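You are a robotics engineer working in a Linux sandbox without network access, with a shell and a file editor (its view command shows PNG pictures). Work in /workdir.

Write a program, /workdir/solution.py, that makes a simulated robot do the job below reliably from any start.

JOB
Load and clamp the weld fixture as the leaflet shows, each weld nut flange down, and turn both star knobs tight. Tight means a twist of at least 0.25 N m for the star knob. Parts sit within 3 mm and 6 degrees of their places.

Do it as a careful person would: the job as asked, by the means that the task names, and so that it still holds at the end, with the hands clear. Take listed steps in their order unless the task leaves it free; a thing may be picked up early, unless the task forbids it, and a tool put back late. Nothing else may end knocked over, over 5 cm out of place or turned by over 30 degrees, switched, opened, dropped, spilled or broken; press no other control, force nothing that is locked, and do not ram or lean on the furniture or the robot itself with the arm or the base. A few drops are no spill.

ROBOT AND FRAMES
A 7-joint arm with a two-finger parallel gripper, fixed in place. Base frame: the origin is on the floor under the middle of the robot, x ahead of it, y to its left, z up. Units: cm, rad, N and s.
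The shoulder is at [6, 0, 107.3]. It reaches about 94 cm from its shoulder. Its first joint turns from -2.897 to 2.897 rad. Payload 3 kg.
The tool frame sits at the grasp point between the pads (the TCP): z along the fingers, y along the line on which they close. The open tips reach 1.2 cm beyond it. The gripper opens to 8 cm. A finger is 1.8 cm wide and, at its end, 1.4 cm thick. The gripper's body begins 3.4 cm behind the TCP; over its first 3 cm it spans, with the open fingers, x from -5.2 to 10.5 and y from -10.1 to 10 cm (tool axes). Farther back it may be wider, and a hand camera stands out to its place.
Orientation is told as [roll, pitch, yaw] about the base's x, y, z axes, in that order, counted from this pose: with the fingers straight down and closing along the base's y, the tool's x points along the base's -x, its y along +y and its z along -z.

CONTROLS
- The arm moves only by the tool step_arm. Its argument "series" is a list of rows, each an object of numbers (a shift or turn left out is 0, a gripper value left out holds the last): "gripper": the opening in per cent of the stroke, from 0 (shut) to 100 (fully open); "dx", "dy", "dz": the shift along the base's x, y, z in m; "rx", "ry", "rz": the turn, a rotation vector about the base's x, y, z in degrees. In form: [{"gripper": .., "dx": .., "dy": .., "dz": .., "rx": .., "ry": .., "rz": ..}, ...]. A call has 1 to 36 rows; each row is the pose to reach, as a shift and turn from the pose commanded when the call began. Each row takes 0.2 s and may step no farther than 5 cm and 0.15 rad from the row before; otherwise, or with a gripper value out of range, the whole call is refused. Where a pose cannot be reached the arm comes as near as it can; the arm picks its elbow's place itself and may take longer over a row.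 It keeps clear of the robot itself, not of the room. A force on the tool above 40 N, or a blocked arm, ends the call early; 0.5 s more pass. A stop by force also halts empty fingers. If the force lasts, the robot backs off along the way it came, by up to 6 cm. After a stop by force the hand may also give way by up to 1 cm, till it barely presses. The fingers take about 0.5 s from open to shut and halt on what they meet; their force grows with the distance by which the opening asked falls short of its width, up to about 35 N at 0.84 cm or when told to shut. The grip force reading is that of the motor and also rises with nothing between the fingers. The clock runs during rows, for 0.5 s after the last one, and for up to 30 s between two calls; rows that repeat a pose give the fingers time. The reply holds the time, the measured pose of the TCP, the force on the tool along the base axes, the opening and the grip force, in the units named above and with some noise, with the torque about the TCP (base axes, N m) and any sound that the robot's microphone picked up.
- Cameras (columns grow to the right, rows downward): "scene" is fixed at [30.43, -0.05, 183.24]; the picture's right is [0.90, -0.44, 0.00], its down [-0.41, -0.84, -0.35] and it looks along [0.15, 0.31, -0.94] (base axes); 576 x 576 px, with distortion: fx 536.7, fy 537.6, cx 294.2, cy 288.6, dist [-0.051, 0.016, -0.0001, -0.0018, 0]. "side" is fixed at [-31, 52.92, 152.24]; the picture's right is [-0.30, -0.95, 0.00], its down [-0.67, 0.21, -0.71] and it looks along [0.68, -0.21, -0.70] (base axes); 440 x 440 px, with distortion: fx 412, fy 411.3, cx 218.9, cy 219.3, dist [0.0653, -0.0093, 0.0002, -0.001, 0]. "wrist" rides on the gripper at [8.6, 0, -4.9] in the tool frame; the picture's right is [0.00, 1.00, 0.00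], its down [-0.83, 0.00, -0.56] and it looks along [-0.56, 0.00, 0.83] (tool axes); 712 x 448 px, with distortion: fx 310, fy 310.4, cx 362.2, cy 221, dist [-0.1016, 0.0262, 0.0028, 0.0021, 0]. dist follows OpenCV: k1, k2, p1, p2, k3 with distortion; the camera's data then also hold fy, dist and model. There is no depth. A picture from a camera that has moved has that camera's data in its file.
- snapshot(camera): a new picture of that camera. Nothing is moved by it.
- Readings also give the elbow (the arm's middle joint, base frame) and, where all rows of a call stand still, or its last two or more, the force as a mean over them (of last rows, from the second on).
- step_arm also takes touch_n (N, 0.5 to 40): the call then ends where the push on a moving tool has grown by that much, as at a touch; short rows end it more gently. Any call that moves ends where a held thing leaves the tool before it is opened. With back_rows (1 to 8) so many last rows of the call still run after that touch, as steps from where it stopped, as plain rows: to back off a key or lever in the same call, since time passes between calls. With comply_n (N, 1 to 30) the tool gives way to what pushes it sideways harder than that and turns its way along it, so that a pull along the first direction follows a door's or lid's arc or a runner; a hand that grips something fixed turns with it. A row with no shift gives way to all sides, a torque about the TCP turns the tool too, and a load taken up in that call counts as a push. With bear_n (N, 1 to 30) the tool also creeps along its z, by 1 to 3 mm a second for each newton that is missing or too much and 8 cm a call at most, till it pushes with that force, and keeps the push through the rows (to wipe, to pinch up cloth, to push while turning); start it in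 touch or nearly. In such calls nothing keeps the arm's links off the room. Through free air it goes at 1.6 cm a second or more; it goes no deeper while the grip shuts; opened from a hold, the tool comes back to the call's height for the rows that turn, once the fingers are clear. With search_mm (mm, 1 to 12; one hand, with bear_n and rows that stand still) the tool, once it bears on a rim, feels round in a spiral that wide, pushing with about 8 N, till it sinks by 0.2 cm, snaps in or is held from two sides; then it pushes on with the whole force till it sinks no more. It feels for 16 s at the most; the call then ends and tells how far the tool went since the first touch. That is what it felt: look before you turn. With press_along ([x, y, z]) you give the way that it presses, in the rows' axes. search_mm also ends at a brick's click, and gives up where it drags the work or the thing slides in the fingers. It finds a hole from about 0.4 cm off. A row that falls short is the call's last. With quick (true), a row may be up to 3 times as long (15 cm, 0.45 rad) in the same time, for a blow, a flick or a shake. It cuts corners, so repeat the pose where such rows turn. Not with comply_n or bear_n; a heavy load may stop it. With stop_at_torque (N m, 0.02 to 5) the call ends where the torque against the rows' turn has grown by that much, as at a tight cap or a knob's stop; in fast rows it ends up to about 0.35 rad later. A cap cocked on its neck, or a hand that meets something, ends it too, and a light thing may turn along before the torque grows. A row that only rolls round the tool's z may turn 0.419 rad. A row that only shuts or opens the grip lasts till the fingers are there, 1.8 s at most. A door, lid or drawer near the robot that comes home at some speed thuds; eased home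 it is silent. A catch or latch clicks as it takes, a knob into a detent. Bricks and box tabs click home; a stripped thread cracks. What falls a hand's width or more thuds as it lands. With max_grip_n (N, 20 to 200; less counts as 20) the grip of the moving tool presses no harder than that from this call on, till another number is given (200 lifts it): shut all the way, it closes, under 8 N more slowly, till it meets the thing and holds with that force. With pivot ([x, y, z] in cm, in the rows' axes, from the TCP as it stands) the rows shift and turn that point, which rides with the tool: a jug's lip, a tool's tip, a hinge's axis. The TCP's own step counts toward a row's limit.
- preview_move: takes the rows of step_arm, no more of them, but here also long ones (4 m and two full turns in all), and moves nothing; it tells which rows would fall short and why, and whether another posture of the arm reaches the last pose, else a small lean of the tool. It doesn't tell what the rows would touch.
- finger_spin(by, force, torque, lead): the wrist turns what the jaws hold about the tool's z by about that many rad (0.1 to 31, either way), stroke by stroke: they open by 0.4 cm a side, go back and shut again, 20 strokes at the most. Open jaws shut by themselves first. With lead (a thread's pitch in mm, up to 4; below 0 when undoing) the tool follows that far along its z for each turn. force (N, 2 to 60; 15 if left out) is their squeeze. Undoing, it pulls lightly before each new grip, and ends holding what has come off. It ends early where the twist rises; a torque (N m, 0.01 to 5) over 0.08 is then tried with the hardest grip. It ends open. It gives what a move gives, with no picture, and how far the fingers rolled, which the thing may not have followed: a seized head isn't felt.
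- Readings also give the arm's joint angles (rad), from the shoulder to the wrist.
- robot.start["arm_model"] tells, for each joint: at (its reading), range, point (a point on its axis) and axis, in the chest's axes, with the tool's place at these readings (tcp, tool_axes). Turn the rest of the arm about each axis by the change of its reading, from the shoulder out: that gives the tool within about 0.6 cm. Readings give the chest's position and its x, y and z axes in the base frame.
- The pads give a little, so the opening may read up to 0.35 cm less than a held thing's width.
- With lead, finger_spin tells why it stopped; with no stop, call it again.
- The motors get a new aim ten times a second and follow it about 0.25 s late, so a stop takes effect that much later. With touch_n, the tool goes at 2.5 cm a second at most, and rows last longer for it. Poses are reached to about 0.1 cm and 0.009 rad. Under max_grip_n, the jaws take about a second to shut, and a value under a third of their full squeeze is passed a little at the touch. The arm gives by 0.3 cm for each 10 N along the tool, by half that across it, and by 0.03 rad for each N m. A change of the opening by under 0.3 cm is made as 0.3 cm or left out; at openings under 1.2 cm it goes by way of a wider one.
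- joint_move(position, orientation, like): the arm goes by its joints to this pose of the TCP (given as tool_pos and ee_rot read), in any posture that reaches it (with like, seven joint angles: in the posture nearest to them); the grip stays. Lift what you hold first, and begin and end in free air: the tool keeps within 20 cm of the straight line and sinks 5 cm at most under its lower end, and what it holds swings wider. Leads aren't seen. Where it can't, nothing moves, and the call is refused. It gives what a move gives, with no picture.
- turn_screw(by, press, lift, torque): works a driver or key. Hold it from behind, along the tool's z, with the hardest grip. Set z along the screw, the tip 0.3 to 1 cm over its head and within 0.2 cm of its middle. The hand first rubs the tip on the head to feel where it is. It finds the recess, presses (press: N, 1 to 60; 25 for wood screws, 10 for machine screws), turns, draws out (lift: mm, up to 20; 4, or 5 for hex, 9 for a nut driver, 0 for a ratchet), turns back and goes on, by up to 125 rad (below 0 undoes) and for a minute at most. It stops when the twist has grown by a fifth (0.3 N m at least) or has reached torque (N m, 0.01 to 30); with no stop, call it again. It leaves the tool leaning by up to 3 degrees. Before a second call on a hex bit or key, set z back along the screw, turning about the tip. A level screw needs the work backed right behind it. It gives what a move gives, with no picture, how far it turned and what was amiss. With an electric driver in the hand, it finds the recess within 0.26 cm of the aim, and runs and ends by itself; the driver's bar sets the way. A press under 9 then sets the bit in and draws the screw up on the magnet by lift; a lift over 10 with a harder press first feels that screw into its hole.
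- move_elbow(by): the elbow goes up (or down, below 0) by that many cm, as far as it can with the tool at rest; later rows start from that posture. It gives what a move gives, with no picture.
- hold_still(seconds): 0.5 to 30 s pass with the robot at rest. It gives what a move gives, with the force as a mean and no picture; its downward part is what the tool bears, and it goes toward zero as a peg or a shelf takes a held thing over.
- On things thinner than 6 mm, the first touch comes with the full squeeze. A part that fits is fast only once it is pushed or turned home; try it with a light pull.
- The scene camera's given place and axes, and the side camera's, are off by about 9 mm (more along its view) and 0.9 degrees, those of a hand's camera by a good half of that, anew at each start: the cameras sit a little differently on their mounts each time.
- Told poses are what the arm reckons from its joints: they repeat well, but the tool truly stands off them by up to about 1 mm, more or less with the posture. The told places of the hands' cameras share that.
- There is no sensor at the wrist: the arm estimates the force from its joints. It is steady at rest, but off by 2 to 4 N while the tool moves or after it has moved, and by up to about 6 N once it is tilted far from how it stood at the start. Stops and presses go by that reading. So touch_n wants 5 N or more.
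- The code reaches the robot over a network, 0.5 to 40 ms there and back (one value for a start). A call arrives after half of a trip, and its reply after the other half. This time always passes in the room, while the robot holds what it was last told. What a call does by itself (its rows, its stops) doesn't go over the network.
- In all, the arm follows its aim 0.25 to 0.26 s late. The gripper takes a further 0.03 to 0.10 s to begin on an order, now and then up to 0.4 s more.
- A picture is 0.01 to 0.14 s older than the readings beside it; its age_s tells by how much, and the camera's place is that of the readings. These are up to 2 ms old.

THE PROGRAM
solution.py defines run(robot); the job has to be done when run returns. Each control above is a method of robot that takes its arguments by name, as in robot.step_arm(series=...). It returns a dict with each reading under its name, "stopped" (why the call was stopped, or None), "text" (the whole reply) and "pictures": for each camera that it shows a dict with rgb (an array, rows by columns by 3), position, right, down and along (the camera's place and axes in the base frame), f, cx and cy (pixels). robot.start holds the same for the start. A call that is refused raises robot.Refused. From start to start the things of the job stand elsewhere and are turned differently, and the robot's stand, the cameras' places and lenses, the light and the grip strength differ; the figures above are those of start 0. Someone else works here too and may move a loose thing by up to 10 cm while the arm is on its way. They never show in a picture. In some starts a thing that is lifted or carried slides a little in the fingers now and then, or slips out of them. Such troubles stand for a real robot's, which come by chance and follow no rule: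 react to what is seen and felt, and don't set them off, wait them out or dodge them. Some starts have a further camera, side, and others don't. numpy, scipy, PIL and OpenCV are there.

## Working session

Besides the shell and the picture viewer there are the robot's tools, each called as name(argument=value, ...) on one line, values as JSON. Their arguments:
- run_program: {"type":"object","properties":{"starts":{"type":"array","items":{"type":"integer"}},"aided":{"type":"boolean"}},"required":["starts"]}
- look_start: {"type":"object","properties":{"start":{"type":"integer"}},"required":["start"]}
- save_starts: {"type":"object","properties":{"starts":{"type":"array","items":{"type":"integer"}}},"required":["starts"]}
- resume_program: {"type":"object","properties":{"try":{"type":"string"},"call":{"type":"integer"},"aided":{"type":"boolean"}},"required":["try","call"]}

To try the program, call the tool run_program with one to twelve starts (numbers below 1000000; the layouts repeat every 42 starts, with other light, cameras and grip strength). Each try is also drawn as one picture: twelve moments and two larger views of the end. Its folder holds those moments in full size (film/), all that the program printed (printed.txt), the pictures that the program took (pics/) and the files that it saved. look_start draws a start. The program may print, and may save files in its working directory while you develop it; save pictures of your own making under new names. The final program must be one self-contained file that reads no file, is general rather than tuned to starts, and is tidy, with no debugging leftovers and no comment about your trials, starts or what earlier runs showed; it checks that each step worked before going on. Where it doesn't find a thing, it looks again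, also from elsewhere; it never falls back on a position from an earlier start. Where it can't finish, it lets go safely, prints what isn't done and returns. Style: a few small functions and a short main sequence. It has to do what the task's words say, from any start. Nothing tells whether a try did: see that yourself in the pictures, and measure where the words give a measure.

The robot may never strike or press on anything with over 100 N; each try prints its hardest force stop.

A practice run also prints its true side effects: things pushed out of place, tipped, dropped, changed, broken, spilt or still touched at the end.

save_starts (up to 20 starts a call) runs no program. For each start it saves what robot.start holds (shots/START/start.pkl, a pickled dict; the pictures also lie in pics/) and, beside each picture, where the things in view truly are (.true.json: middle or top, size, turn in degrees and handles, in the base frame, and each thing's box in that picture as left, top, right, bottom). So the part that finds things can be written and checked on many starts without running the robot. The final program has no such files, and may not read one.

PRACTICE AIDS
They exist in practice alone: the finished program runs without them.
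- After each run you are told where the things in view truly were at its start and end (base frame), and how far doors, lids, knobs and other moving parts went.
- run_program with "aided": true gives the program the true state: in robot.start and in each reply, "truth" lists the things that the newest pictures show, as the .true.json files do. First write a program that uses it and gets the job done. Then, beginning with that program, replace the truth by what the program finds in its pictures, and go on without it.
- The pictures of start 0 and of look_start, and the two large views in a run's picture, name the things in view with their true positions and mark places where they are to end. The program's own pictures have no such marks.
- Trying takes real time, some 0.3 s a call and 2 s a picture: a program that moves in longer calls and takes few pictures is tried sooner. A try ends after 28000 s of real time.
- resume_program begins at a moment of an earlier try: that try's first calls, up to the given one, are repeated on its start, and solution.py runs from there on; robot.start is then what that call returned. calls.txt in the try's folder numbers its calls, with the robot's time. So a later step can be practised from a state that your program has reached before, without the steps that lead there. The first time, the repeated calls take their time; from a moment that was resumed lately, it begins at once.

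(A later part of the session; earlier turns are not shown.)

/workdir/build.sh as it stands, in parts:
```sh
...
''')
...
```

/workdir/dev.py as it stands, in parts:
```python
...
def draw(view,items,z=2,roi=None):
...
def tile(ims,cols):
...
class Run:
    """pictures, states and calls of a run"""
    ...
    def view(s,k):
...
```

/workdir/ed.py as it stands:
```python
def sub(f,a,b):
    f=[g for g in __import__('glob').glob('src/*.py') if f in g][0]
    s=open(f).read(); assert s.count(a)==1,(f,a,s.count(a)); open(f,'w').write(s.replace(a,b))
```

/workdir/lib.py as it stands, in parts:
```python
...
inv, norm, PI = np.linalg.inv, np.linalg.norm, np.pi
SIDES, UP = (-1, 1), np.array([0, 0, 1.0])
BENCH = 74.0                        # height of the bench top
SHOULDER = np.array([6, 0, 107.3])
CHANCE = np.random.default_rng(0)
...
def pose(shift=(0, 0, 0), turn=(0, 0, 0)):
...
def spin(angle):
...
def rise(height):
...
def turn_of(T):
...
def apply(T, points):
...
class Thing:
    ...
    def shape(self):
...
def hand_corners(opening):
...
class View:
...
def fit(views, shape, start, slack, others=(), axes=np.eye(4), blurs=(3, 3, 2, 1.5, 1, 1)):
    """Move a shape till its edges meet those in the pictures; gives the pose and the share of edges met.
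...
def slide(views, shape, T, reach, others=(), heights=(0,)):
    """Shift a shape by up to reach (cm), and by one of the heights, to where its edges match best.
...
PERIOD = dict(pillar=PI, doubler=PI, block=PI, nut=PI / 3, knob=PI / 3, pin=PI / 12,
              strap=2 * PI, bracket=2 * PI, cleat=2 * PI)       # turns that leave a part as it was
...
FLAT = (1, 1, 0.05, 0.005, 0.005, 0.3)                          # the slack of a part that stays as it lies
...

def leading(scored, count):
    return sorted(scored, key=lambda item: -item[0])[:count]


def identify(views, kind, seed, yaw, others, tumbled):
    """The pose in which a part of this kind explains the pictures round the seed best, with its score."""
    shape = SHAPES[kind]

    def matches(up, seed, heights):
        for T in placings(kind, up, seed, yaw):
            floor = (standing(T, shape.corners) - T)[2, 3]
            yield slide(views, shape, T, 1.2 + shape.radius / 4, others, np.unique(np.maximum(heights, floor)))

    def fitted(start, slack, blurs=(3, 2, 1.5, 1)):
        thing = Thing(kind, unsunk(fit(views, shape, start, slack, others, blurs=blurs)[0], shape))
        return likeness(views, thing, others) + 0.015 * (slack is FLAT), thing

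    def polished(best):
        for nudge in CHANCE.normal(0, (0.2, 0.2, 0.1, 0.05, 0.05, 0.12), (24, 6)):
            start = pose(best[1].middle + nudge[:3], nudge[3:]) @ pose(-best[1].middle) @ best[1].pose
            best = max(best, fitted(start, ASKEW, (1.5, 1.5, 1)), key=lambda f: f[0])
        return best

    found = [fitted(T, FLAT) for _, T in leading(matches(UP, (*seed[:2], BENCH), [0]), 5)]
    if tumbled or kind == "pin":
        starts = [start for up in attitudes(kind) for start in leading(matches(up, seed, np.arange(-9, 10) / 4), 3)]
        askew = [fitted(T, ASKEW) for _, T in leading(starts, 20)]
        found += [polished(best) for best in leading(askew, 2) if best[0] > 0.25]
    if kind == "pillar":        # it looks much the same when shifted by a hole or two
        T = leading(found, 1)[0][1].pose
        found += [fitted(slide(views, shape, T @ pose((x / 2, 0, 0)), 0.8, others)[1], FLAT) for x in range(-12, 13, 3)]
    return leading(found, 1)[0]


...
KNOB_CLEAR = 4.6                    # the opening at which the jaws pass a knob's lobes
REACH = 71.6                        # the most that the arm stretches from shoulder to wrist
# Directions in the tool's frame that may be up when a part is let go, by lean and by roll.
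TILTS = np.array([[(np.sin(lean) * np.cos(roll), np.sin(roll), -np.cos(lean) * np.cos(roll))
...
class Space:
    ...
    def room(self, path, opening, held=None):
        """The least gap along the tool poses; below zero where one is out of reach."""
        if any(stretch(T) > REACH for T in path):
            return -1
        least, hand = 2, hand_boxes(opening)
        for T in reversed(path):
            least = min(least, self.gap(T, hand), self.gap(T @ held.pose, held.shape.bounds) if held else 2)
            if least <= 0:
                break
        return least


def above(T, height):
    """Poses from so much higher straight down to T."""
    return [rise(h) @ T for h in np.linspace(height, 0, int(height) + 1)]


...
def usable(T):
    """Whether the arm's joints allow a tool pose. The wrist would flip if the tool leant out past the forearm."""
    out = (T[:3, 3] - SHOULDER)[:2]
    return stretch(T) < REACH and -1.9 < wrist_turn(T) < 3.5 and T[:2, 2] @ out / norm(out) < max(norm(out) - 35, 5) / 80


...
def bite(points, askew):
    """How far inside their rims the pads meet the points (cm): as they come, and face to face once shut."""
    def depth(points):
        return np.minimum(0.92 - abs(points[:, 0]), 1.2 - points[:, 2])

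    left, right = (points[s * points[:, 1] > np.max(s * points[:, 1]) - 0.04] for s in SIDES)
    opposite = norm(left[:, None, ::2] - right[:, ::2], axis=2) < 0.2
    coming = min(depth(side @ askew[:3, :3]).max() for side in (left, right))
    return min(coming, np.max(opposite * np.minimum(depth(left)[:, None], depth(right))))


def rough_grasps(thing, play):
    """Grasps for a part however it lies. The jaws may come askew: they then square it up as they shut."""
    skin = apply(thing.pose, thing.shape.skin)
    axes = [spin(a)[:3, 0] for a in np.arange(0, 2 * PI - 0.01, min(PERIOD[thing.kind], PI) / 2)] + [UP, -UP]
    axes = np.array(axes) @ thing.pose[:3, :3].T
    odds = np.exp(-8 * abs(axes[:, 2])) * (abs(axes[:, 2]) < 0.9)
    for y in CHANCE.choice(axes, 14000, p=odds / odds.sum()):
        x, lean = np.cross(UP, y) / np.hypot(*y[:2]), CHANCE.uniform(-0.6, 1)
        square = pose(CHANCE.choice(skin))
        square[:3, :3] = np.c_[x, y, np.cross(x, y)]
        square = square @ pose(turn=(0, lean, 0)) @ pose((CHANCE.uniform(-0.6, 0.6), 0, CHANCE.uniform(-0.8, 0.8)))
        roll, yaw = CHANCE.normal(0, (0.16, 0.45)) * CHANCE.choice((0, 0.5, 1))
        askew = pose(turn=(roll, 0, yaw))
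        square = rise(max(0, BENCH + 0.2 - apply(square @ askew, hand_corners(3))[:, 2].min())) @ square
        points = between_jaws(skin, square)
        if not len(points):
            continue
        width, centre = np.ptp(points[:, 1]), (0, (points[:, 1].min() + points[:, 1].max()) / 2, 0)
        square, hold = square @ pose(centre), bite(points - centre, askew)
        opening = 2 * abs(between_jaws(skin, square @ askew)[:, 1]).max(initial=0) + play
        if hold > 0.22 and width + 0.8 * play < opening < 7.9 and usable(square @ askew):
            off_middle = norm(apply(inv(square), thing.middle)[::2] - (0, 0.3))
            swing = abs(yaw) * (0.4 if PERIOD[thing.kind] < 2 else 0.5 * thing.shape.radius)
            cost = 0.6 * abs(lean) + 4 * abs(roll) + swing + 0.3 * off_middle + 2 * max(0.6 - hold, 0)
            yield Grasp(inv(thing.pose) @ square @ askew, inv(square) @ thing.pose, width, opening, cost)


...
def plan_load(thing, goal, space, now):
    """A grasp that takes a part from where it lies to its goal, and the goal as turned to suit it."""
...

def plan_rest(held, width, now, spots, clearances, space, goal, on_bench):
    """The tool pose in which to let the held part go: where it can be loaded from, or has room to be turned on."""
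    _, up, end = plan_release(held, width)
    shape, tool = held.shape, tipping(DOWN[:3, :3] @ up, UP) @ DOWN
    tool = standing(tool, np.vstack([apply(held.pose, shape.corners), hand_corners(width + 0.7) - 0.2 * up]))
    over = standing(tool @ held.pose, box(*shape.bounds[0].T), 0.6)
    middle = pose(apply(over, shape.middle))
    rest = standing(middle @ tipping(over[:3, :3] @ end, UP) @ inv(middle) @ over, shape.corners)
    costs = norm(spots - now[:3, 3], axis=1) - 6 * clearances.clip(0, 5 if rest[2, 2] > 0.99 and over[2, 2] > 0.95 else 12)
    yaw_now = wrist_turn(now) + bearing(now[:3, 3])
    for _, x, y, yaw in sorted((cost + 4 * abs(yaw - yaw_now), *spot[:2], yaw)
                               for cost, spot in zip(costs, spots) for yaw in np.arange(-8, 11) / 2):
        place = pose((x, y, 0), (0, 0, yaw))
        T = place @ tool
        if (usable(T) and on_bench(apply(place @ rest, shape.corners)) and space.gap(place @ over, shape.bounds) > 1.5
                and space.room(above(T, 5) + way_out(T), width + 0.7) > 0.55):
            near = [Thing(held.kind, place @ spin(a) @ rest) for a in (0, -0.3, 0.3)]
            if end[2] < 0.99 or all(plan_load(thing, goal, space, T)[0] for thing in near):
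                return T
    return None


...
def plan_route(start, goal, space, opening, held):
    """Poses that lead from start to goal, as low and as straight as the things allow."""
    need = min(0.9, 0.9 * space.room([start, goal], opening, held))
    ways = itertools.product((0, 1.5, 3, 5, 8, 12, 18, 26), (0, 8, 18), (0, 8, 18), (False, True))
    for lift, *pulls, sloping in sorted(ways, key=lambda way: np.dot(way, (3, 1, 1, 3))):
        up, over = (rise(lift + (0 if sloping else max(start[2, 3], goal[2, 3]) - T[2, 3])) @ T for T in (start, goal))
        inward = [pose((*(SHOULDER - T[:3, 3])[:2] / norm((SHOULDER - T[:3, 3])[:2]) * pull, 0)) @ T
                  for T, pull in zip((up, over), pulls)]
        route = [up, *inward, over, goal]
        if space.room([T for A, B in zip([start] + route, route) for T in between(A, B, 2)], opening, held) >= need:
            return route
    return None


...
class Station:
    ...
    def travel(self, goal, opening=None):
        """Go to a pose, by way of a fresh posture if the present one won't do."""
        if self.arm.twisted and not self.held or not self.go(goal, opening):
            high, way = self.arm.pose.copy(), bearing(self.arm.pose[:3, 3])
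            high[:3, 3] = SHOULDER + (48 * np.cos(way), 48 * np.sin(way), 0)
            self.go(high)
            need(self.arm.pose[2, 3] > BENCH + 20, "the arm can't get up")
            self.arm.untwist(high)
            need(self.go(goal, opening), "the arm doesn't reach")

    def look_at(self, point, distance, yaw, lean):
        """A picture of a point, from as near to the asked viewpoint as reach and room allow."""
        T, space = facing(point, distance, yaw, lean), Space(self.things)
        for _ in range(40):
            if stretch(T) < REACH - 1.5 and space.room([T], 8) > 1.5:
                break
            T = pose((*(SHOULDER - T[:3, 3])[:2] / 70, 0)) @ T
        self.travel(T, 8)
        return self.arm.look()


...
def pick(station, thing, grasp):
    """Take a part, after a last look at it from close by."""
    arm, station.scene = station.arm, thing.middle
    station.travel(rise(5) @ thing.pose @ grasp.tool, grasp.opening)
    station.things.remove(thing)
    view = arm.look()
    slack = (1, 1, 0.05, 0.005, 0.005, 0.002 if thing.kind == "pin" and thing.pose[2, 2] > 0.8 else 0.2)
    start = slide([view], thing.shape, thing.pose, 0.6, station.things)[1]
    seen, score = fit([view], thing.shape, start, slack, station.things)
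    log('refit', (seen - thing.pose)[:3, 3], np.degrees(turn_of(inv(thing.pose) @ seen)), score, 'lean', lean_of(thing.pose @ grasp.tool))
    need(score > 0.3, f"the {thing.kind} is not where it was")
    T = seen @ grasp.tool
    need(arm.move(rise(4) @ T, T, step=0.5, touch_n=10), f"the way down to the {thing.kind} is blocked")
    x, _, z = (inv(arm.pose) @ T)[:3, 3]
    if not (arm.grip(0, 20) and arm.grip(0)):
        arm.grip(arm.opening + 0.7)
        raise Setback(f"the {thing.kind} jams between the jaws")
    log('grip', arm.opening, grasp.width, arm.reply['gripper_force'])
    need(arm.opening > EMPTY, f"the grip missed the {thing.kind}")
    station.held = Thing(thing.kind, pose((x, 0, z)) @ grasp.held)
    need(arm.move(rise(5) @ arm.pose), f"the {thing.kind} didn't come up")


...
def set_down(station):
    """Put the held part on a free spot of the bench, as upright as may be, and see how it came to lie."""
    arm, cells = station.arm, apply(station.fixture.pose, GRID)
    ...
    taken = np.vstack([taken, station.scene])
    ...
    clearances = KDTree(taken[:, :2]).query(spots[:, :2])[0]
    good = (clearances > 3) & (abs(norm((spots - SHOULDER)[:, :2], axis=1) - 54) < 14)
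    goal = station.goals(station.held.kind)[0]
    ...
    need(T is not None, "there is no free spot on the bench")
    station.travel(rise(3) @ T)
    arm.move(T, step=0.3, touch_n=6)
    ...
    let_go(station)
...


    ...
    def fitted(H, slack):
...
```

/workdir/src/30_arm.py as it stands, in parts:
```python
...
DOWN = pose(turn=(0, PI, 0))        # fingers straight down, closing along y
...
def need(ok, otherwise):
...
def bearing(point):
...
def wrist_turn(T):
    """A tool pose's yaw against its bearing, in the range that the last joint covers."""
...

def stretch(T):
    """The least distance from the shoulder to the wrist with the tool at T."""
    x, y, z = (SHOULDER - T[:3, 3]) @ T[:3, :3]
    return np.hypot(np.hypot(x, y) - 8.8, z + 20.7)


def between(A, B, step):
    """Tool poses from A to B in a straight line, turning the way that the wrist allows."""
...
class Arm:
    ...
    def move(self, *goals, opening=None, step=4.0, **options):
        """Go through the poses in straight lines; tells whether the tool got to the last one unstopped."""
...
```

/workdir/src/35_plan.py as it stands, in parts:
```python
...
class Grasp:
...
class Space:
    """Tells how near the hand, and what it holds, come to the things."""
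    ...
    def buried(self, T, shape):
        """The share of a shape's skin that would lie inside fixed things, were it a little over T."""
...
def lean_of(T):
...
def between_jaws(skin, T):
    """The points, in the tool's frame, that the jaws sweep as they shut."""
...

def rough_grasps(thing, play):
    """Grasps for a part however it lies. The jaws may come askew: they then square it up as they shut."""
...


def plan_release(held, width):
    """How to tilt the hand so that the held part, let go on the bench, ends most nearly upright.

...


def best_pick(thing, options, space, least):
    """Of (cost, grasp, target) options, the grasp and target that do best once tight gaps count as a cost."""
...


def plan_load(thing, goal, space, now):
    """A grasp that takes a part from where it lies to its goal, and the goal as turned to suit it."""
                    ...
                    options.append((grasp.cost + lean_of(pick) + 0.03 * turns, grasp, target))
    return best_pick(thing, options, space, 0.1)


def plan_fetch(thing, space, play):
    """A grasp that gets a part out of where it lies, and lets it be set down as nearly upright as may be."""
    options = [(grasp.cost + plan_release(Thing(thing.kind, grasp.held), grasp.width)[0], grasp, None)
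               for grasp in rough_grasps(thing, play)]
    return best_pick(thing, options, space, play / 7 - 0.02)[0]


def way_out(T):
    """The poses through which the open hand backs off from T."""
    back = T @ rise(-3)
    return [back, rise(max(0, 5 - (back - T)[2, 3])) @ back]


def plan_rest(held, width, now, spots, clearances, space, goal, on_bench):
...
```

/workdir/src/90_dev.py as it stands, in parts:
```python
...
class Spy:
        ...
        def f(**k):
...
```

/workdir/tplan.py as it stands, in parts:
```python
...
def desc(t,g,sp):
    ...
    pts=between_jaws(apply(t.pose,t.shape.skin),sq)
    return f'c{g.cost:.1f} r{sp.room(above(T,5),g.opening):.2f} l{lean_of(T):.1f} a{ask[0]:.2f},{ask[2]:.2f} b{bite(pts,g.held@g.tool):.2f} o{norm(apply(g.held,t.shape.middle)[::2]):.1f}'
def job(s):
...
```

```bash
cd /workdir && sed -n '/^40\/15 =====/,/===== block/p' runs/028_start20/log.txt | grep -v "review\|gone" | cut -c1-150; python - <<'E'
from tfind import *
R=Run('028_start20'); ims=[]
for k in (20,24,28,32,36,40):
    v=R.view(k); ims.append(draw(v,[],1,(130,100,600,448)))
cv2.imwrite('v/a.png',tile(ims,3))
E
```

```text
40/15 ===== pin t 95.00 q [0.71 0.61 0.32 1.87 -0.29 0.71 -1.15]
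42/16 refit [0.33 0.14 -0.04] [-0.16 0.15 -0.00] 0.63 lean 0.02
45/16 grip 1.10 1.16 44.20
46/16 SETBACK the pin didn't come up 106.50 [-45.50 0.40 8.83] 0.00 stopped in row 2: the held thing left the tool; the commanded pose is now the meas
54/19 seed steel [-50.22 1.05 0.60] pin 0.69 [12.05 83.40 74.90] 99.24
54/19 fetch pin [-48.00 0.57 1.26] -0.16 0.55 [-0.36 0.06 -0.93] 0.70
56/20 refit [-0.06 -0.09 0.00] [0.15 -0.10 -0.03] 0.61 lean 0.37
59/20 grip 1.85 1.94 43.90
62/20 set down [-32.00 -15.20 1.83] [-0.30 0.00 -0.96] 0.56 [-0.05 -0.02 0.05] 
71/23 seed steel [-31.88 -14.09 0.60] pin 0.69 [14.29 59.72 74.90] 98.68
71/23 fetch pin [-29.66 -14.74 1.24] -0.15 0.15 [-0.01 0.03 -1.00] 0.70
73/24 refit [-0.01 -0.00 0.00] [0.94 0.04 -0.15] 0.55 lean 0.04
76/24 grip 1.87 1.94 44.20
79/24 set down [-27.20 -18.40 1.51] [0.00 0.00 -1.00] 0.59 [0.01 0.09 0.07] 
87/27 seed steel [-27.38 -18.15 0.60] pin 0.67 [14.65 53.70 74.88] 99.74
87/27 fetch pin [-25.25 -19.06 1.27] -0.17 0.56 [-0.42 -0.00 -0.91] 0.70
89/28 refit [-0.01 -0.06 0.03] [-0.78 -0.03 0.14] 0.75 lean 0.43
92/28 grip 1.82 1.96 43.40
95/28 set down [-22.40 -20.00 3.47] [0.93 0.00 -0.36] 1.65 [0.04 0.00 -0.06] 
103/31 seed steel [-20.48 -17.32 0.60] pin 0.71 [20.89 49.49 74.87] 97.00
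103/31 fetch pin [-21.28 -18.97 1.14] -0.12 1.32 [-0.36 -0.13 -0.92] 0.70
105/32 refit [-0.10 -0.13 0.02] [0.45 0.07 -0.05] 0.77 lean 0.39
108/32 grip 1.80 1.94 44.10
111/32 set down [-24.00 -20.00 2.85] [0.89 0.00 -0.45] 1.62 [0.02 -0.05 0.03] 
119/35 seed steel [-18.49 -17.02 0.60] pin 0.57 [21.78 48.19 74.91] 103.11
119/35 fetch pin [-20.29 -15.29 1.44] -0.23 0.37 [0.05 0.13 -0.99] 0.70
121/36 refit [-0.16 0.05 -0.00] [3.19 0.50 -0.75] 0.63 lean 0.14
124/36 grip 1.85 1.96 43.90
127/36 set down [-28.80 -16.80 1.79] [0.00 0.00 -1.00] 3.09 [0.01 0.02 0.04] 
137/39 seed steel [-28.51 -16.80 0.60] pin 0.67 [14.95 55.37 74.91] 102.80
137/39 fetch pin [-29.80 -14.76 1.43] -0.22 1.18 [-0.20 0.02 -0.98] 0.70
139/40 refit [0.04 0.19 0.02] [-0.27 0.02 0.05] 0.67 lean 0.20
142/40 grip 1.05 1.14 38.20
145/40 set down [-24.00 -20.00 4.84] [0.99 0.00 -0.17] 1.62 [0.03 0.00 -0.04] 
154/43 seed steel [-24.00 -19.50 0.60] pin 0.79 [16.28 49.93 76.46] 0.03
156/44 refit [-0.11 0.05 0.05] [0.12 -0.05 0.00] 0.79 lean 0.00
159/44 grip 1.12 1.16 43.70
162/45 inhand [0.05 0.02 0.06] 0.63 [0.10 0.01 0.05] 0.25 0.74 [0.03 0.00 0.98]
162/45 fixture [-0.04 0.00 -0.01] room 0.27
163/45 insert [-0.00 0.05 -0.02] 1.12 stopped in row 29: the force on the tool changed by as much as was ask
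166/46 check [0.16 0.02 0.02] [-0.03 0.18 1.10] 0.74
166/46 ===== block t 414.00 q [1.05 0.58 -0.38 1.92 0.32 0.69 -1.87]
```

View /workdir/v/a.png

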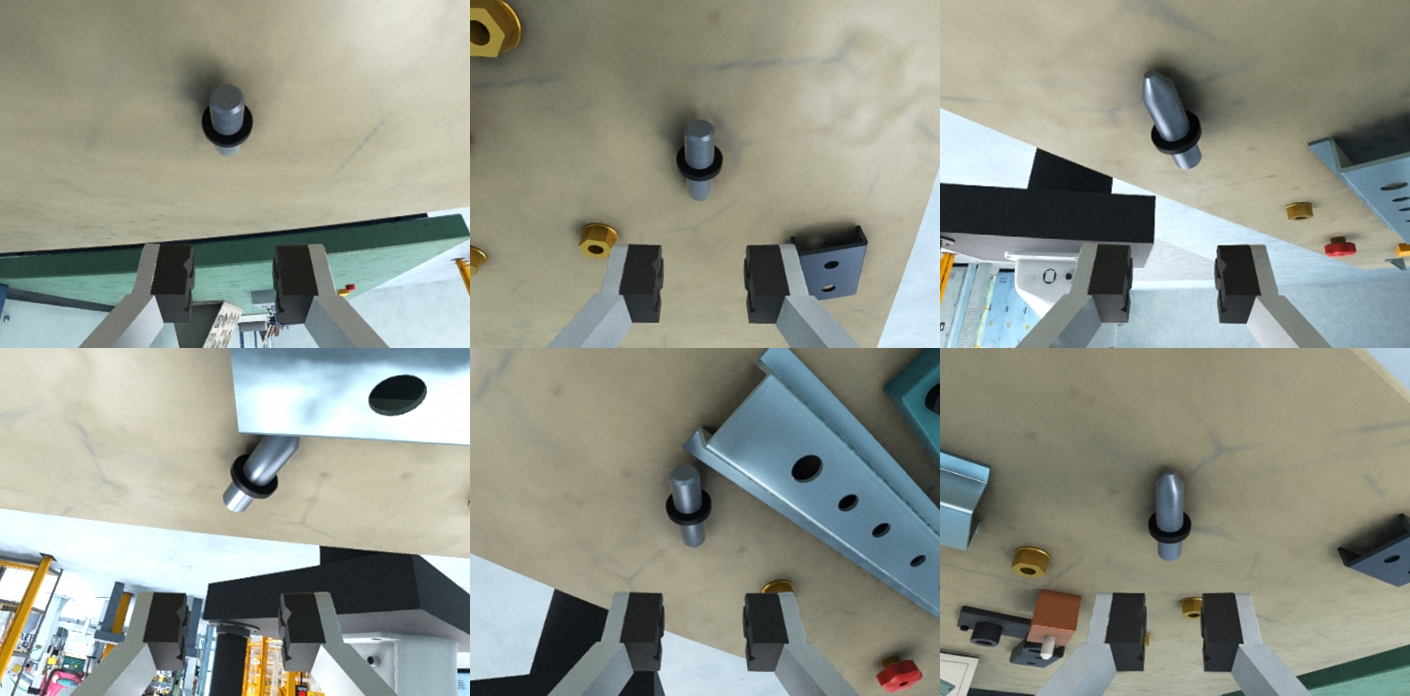

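```bash
cd /workdir && python - <<'E'
from ed import sub
# fold limit
sub('30','''def stretch(T):
    """The least distance from the shoulder to the wrist with the tool at T."""
    x, y, z = (SHOULDER - T[:3, 3]) @ T[:3, :3]
    return np.hypot(np.hypot(x, y) - 8.8, z + 20.7)
''','''def leeway(T):
    """How far the wrist stays inside what the arm can stretch and fold to, with the tool at T (cm)."""
    wrist = apply(T, (0, 0, -20.7)) - SHOULDER
    x, y, z = wrist @ T[:3, :3]
    return min(71.6 - np.hypot(np.hypot(x, y) - 8.8, z), norm(wrist[:2]) - 31)


def outward(T):
    """The level direction from the shoulder to T."""
    return np.array([np.cos(bearing(T[:3, 3])), np.sin(bearing(T[:3, 3])), 0])


def radius(point):
    return norm((point - SHOULDER)[..., :2], axis=-1)
''')
sub('35','''REACH = 71.6                        # the most that the arm stretches from shoulder to wrist
''','')
sub('35','''        """The least gap along the tool poses; below zero where one is out of reach."""
        if any(stretch(T) > REACH for T in path):
            return -1
''','''        """The least gap along the tool poses."""
''')
sub('35','''def above(T, height):
    """Poses from so much higher straight down to T."""
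    return [rise(h) @ T for h in np.linspace(height, 0, int(height) + 1)]
''','''def lifted(T, height):
    """The tool pose raised within the plane between its jaws."""
    return pose(height * (UP - T[2, 1] * T[:3, 1])) @ T


def above(T, height):
    """Tool poses from so much higher down to T."""
    return [lifted(T, h) for h in np.linspace(height, 0, int(height) + 1)]
''')
sub('35','''    out = (T[:3, 3] - SHOULDER)[:2]
    return stretch(T) < REACH and -1.9 < wrist_turn(T) < 3.5 and T[:2, 2] @ out / norm(out) < max(norm(out) - 35, 5) / 80
''','''    return (-1.9 < wrist_turn(T) < 3.5 and T[:3, 2] @ outward(T) < max(radius(T[:3, 3]) - 35, 5) / 80
            and leeway(T) > 0 and leeway(lifted(T, 5)) > 0)
''')
sub('35','''    need = min(0.9, 0.9 * space.room([start, goal], opening, held))
    ways = itertools.product((0, 1.5, 3, 5, 8, 12, 18, 26), (0, 8, 18), (0, 8, 18), (False, True))
    for lift, *pulls, sloping in sorted(ways, key=lambda way: np.dot(way, (3, 1, 1, 3))):
        up, over = (rise(lift + (0 if sloping else max(start[2, 3], goal[2, 3]) - T[2, 3])) @ T for T in (start, goal))
        inward = [pose((*(SHOULDER - T[:3, 3])[:2] / norm((SHOULDER - T[:3, 3])[:2]) * pull, 0)) @ T
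                  for T, pull in zip((up, over), pulls)]
        route = [up, *inward, over, goal]
        if space.room([T for A, B in zip([start] + route, route) for T in between(A, B, 2)], opening, held) >= need:
            return route
    return None''','''    room = min(0.9, 0.9 * space.room([start, goal], opening, held))
    reach = min(0, leeway(start), leeway(goal)) - 0.1
    ways = itertools.product((0, 1.5, 3, 5, 8, 12, 18, 26), (0, 8, 18, -10), (0, 8, 18, -10), (False, True))
    for lift, *pulls, sloping in sorted(ways, key=lambda way: np.abs(way) @ (3, 1, 1, 3)):
        up, over = (rise(lift + (0 if sloping else max(start[2, 3], goal[2, 3]) - T[2, 3])) @ T for T in (start, goal))
        route = [up, pose(-pulls[0] * outward(up)) @ up, pose(-pulls[1] * outward(over)) @ over, over, goal]
        path = [T for A, B in zip([start] + route, route) for T in between(A, B, 2)]
        if all(leeway(T) > reach for T in path) and space.room(path, opening, held) >= room:
            return route
    return None''')
sub('40','''            if stretch(T) < REACH - 1.5 and space.room([T], 8) > 1.5:
                break
            T = pose((*(SHOULDER - T[:3, 3])[:2] / 70, 0)) @ T''','''            if leeway(T) > 1.5 and space.room([T], 8) > 1.5:
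                break
            T = pose(np.sign(42 - radius(T[:3, 3])) * outward(T)) @ T''')
sub('40','''            high, way = self.arm.pose.copy(), bearing(self.arm.pose[:3, 3])
            high[:3, 3] = SHOULDER + (48 * np.cos(way), 48 * np.sin(way), 0)
''','''            high = pose(SHOULDER + 48 * outward(self.arm.pose), turn_of(self.arm.pose))
''')
sub('40','(abs(norm((spots - SHOULDER)[:, :2], axis=1) - 54) < 14)','(abs(radius(spots) - 54) < 14)')
# approach in the jaws' plane
sub('40','station.travel(rise(5) @ thing.pose @ grasp.tool, grasp.opening)','station.travel(lifted(thing.pose @ grasp.tool, 5), grasp.opening)')
sub('40','arm.move(rise(4) @ T, T, step=0.5','arm.move(lifted(T, 4), T, step=0.5')
sub('40','need(arm.move(rise(5) @ arm.pose), f"the {thing.kind} didn\'t come up")','need(arm.move(lifted(arm.pose, 5)), f"the {thing.kind} didn\'t come up")')
sub('40','station.travel(rise(3) @ T)','station.travel(lifted(T, 3))')
# look-alikes of the pillar
sub('25','''def leading(scored, count):''','''def lookalikes(thing):
    """The part's pose, and those that are easily taken for it: the pillar looks much the same further along."""
    return [thing.pose @ pose((x, 0, 0)) for x in (np.arange(-9, 10, 1.5) if thing.kind == "pillar" else [0])]


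def leading(scored, count):''')
sub('25','''    if kind == "pillar":        # it looks much the same when shifted by a hole or two
        T = leading(found, 1)[0][1].pose
        found += [fitted(slide(views, shape, T @ pose((x / 2, 0, 0)), 0.8, others)[1], FLAT) for x in range(-12, 13, 3)]
''','''    found += [fitted(slide(views, shape, T, 0.8, others)[1], FLAT) for T in lookalikes(leading(found, 1)[0][1])]
''')
sub('40','''    start = slide([view], thing.shape, thing.pose, 0.6, station.things)[1]
    seen, score = fit([view], thing.shape, start, slack, station.things)
''','''    starts = [slide([view], thing.shape, T, 0.6, station.things)[1] for T in lookalikes(thing)]
    seen, score = max((fit([view], thing.shape, T, slack, station.things) for T in starts), key=lambda f: f[1])
''')
sub('40','need(score > 0.3,','need(score > 0.3 and norm((seen - thing.pose)[:3, 3]) < 1,')
# broad contact, handy rests
sub('35','''    """How far inside their rims the pads meet the points (cm): as they come, and face to face once shut."""''',
'''    """How far inside their rims the pads meet the points, as they come and once shut, and how broadly (cm)."""''')
sub('35','''    return min(coming, np.max(opposite * np.minimum(depth(left)[:, None], depth(right))))''',
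'''    shut = np.max(opposite * np.minimum(depth(left)[:, None], depth(right)))
    return min(coming, shut), min(np.ptp(side, axis=0).max() for side in (left, right))''')
sub('35','''        square, hold = square @ pose(centre), bite(points - centre, askew)''','''        square, (hold, breadth) = square @ pose(centre), bite(points - centre, askew)''')
sub('35','''            cost = 0.6 * abs(lean) + 4 * abs(roll) + swing + 0.3 * off_middle + 2 * max(0.6 - hold, 0)
''','''            cost = (0.6 * abs(lean) + 4 * abs(roll) + swing + 0.3 * off_middle
                    + 2 * max(0.6 - hold, 0) + 1.5 * (breadth < 0.7))
''')
sub('35','''def plan_rest(held''','''def handy(thing, goal, space, now):
    """Whether a part lies so that it can be loaded or, if on its side, be stood up by leaning the hand over."""
    x, y, z = thing.pose[:3, 2]
    if z > 0.99:
        return plan_load(thing, goal, space, now)[0] is not None
    return abs(z) > 0.7 or usable(pose(thing.middle, (0, 0, np.arctan2(-y, -x))) @ pose(turn=(0, -0.4, 0)) @ DOWN)


def plan_rest(held''')
sub('35','''            near = [Thing(held.kind, place @ spin(a) @ rest) for a in (0, -0.3, 0.3)]
            if end[2] < 0.99 or all(plan_load(thing, goal, space, T)[0] for thing in near):
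                return T''','''            if all(handy(Thing(held.kind, place @ spin(a) @ rest), goal, space, T) for a in (0, -0.3, 0.3)):
                return T''')
E
grep -n "stretch\|REACH" src/*.py; ./build.sh; sed -i 's/b{bite(pts,g.held@g.tool):.2f}/b{bite(pts,g.held@g.tool)[0]:.2f},{bite(pts,g.held@g.tool)[1]:.1f}/' tplan.py; OMP_NUM_THREADS=1 timeout 570 python tplan.py 14 40 31 17 10 38 34 22 32 25 41 3 28 20 13
```

```text
src/30_arm.py:32:    """How far the wrist stays inside what the arm can stretch and fold to, with the tool at T (cm)."""
14 pil:35 c0.5 r0.09 l0.0 a0.00,0.00 b0.68,0.9 o1.8; nut:56 c1.0 r0.58 l0.1 a0.06,-0.41 b0.44,1.0 o1.2; nut:26; nut:61;
40 blo:75; pil:29; bra:26;
31 pil:29; dou:45; str:53;
17 cle:64;
10 nut:66 c1.6 r0.56 l0.3 a-0.12,0.31 b0.34,1.0 o1.4; bra:86;
38 nut:81; cle:64; str:44 c1.6 r0.16 l0.1 a0.07,0.10 b0.70,1.6 o3.8;
34 pil:43 c1.5 r0.10 l0.1 a-0.00,-0.00 b0.56,0.9 o4.6; nut:67;
22 nut:74 c1.4 r0.57 l0.4 a-0.11,-0.24 b0.42,1.1 o1.3; nut:84;
32 cle:64; cle:86 c4.1 r0.60 l0.6 a-0.23,0.13 b0.24,0.0 o1.8;
25 blo:86; nut:82; cle:87 c1.5 r0.49 l0.5 a-0.08,-0.47 b0.62,0.8 o1.2;
41 nut:87 c2.8 r0.60 l0.6 a0.00,-0.00 b0.26,0.7 o1.3; cle:73;
3 nut:81; nut:85; bra:83; str:62;
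28 nut:85; cle:73 c1.2 r0.48 l0.2 a0.03,-0.24 b0.34,1.8 o0.5; kno:53;
20 dou:82; cle:60; str:76 c3.6 r0.14 l0.2 a0.08,0.71 b0.27,2.0 o3.5;
13 blo:89; cle:74 c1.2 r0.74 l0.4 a0.13,0.18 b0.81,0.9 o0.9; cle:84;
```

```bash
cd /workdir && python - <<'E'
from ed import sub
s=open('src/35_plan.py').read()
a=s.index('def rough_grasps'); b=s.index('def plan_release')
s=s[:a]+'''def rough_grasp(thing, skin, square, askew, play):
    """A grasp for a part however it lies, or None. Jaws that come askew square the part up as they shut."""
    square = rise(max(0, BENCH + 0.2 - apply(square @ askew, hand_corners(3))[:, 2].min())) @ square
    points = between_jaws(skin, square)
    if not len(points):
        return None
    width, centre = np.ptp(points[:, 1]), (0, (points[:, 1].min() + points[:, 1].max()) / 2, 0)
    square, (hold, breadth) = square @ pose(centre), bite(points - centre, askew)
    opening = 2 * abs(between_jaws(skin, square @ askew)[:, 1]).max(initial=0) + play
    if hold < 0.22 or not width + 0.8 * play < opening < 7.9 or not usable(square @ askew):
        return None
    roll, _, yaw = abs(turn_of(askew))
    off_middle = norm(apply(inv(square), thing.middle)[::2] - (0, 0.3))
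    cost = (0.6 * lean_of(square) + 4 * roll + yaw * (0.6 if PERIOD[thing.kind] < 2 else 0.5 * thing.shape.radius)
            + 0.3 * off_middle + 3 * max(0.7 - hold, 0) + 1.5 * (breadth < 0.7))
    return Grasp(inv(thing.pose) @ square @ askew, inv(square) @ thing.pose, width, opening, cost)


def random_holds(thing, skin):
    """Tool poses that are square to a part, each with a turn by which the jaws come askew."""
    axes = [spin(a)[:3, 0] for a in np.arange(0, 2 * PI - 0.01, min(PERIOD[thing.kind], PI) / 2)] + [UP, -UP]
    axes = np.array(axes) @ thing.pose[:3, :3].T
    odds = np.exp(-8 * abs(axes[:, 2])) * (abs(axes[:, 2]) < 0.9)
    for y in CHANCE.choice(axes, 14000, p=odds / odds.sum()):
        x, square = np.cross(UP, y) / np.hypot(*y[:2]), pose(CHANCE.choice(skin))
        square[:3, :3] = np.c_[x, y, np.cross(x, y)]
        lean, *shift = CHANCE.uniform((-0.6, -0.6, 0, -0.8), (1, 0.6, 0, 0.8))
        askew = CHANCE.normal(0, (0.16, 0, 0.45)) * CHANCE.choice((0, 0.5, 1))
        yield square @ pose(turn=(0, lean, 0)) @ pose(shift), pose(turn=askew)


def nearby_holds(thing, grasp):
    square, askew = thing.pose @ inv(grasp.held), turn_of(grasp.held @ grasp.tool)
    for x, z, lean, roll, yaw in CHANCE.normal(0, (0.2, 0.15, 0.06, 0.02, 0.05), (150, 5)):
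        yield square @ pose((x, 0, z), (0, lean, 0)), pose(turn=askew + (roll, 0, yaw))


'''+s[b:]
a=s.index('def best_pick'); b=s.index('def plan_load')
s=s[:a]+'''def best_picks(thing, options, space, least, count):
    """Of (cost, grasp, target) options, so many that do best once tight gaps and jams count as a cost."""
    best, rooms, itself = [], {}, Space([thing])
    for cost, grasp, target in sorted(options, key=lambda option: option[0]):
        bar = best[-1][0] if len(best) == count else np.inf
        if cost > bar:
            break
        if grasp not in rooms:
            way = above(thing.pose @ grasp.tool, 5)
            rooms[grasp] = space.room(way, grasp.opening) if itself.room(way, grasp.opening) > 0.05 else 0
        cost += 3 * max(0.6 - rooms[grasp], 0)
        if rooms[grasp] > least and cost < bar:
            room = 2 if target is None else space.room(above(target @ grasp.tool, 5), grasp.width + 0.3)
            jam = space.buried(thing.pose @ grasp.tool @ grasp.held, thing.shape) - space.buried(thing.pose, thing.shape)
            if room > 0.03:
                best.append((cost + max(0.5 - room, 0) + np.clip(100 * jam, 0, 3), grasp, target))
                best = sorted(best, key=lambda option: option[0])[:count]
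    return [option[1:] for option in best]


'''+s[b:]
s=s.replace('''    return best_pick(thing, options, space, 0.1)''','''    return next(iter(best_picks(thing, options, space, 0.1, 1)), (None, None))''')
a=s.index('def plan_fetch'); b=s.index('def way_out')
s=s[:a]+'''def plan_fetch(thing, space, play):
    """A grasp that gets a part out of where it lies, and lets it be set down as nearly upright as may be."""
    skin, best = apply(thing.pose, thing.shape.skin), []
    holds = random_holds(thing, skin)
    for count in (12, 6, 3, 1):
        grasps = best + [grasp for hold in holds if (grasp := rough_grasp(thing, skin, *hold, play))]
        options = [(g.cost + plan_release(Thing(thing.kind, g.held), g.width)[0], g, None) for g in grasps]
        best = [grasp for grasp, _ in best_picks(thing, options, space, play / 7 - 0.02, count)]
        holds = [hold for grasp in best for hold in nearby_holds(thing, grasp)]
    return best[0] if best else None


'''+s[b:]
s=s.replace("bar = best[-1][0]","limit = best[-1][0]").replace("if cost > bar:","if cost > limit:").replace("and cost < bar:","and cost < limit:")
open('src/35_plan.py','w').write(s)
E
./build.sh; time OMP_NUM_THREADS=1 timeout 570 python tplan.py 14 40 10 38 34 22 32 25 41 28 20 13 32 41 20
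```

```text
14 pil:35 c0.7 r0.10 l0.0 a-0.00,-0.00 b0.77,0.9 o2.3; nut:56; nut:26; nut:61;
40 blo:75; pil:29; bra:26;
10 nut:66 c1.1 r0.59 l0.1 a-0.06,0.40 b0.61,1.1 o1.1; bra:86;
38 nut:81; cle:64; str:44 c1.6 r0.30 l0.1 a0.07,0.04 b0.72,1.1 o4.2;
34 pil:43 c1.5 r0.12 l0.0 a0.01,-0.00 b0.79,1.8 o5.0; nut:67;
22 nut:74 c1.0 r0.58 l0.4 a0.00,-0.04 b0.54,1.1 o1.3; nut:84;
32 cle:64; cle:86 c2.1 r0.67 l0.5 a-0.14,0.07 b0.53,1.6 o2.2;
25 blo:86; nut:82; cle:87 c1.6 r0.66 l0.7 a0.18,0.04 b0.72,0.8 o1.5;
41 nut:87 c2.0 r0.60 l0.6 a0.00,-0.01 b0.28,0.7 o1.3; cle:73;
28 nut:85; cle:73 c1.6 r0.57 l0.1 a0.05,-0.33 b0.44,1.8 o0.5; kno:53;
20 dou:82; cle:60; str:76 c3.1 r0.47 l0.1 a-0.07,-1.00 b0.60,2.0 o1.3;
13 blo:89; cle:74; cle:84;
32 cle:64; cle:86 NONE[30.5 21.1  1.2];
41 nut:87 c2.0 r0.60 l0.6 a0.00,0.02 b0.26,0.7 o1.3; cle:73;
20 dou:82; cle:60; str:76 c3.0 r0.38 l0.4 a0.27,-0.59 b0.71,1.9 o1.4;
real	5m55.373s
user	10m54.482s
sys	0m0.323s
```

```bash
cd /workdir && python - <<'E'
from ed import sub
sub('35','''    cost = (0.6 * lean_of(square) + 4 * roll + yaw * (0.6 if PERIOD[thing.kind] < 2 else 0.5 * thing.shape.radius)
            + 0.3 * off_middle + 3 * max(0.7 - hold, 0) + 1.5 * (breadth < 0.7))
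''','''    swing = yaw * (0.3 if PERIOD[thing.kind] < 2 else 0.4 * thing.shape.radius) + 2 * yaw ** 2
    cost = 0.6 * lean_of(square) + 4 * roll + swing + 0.3 * off_middle + 2.5 * max(0.7 - hold, 0) + 1.5 * (breadth < 0.7)
''')
E
./build.sh
```

```text
(no output)
```

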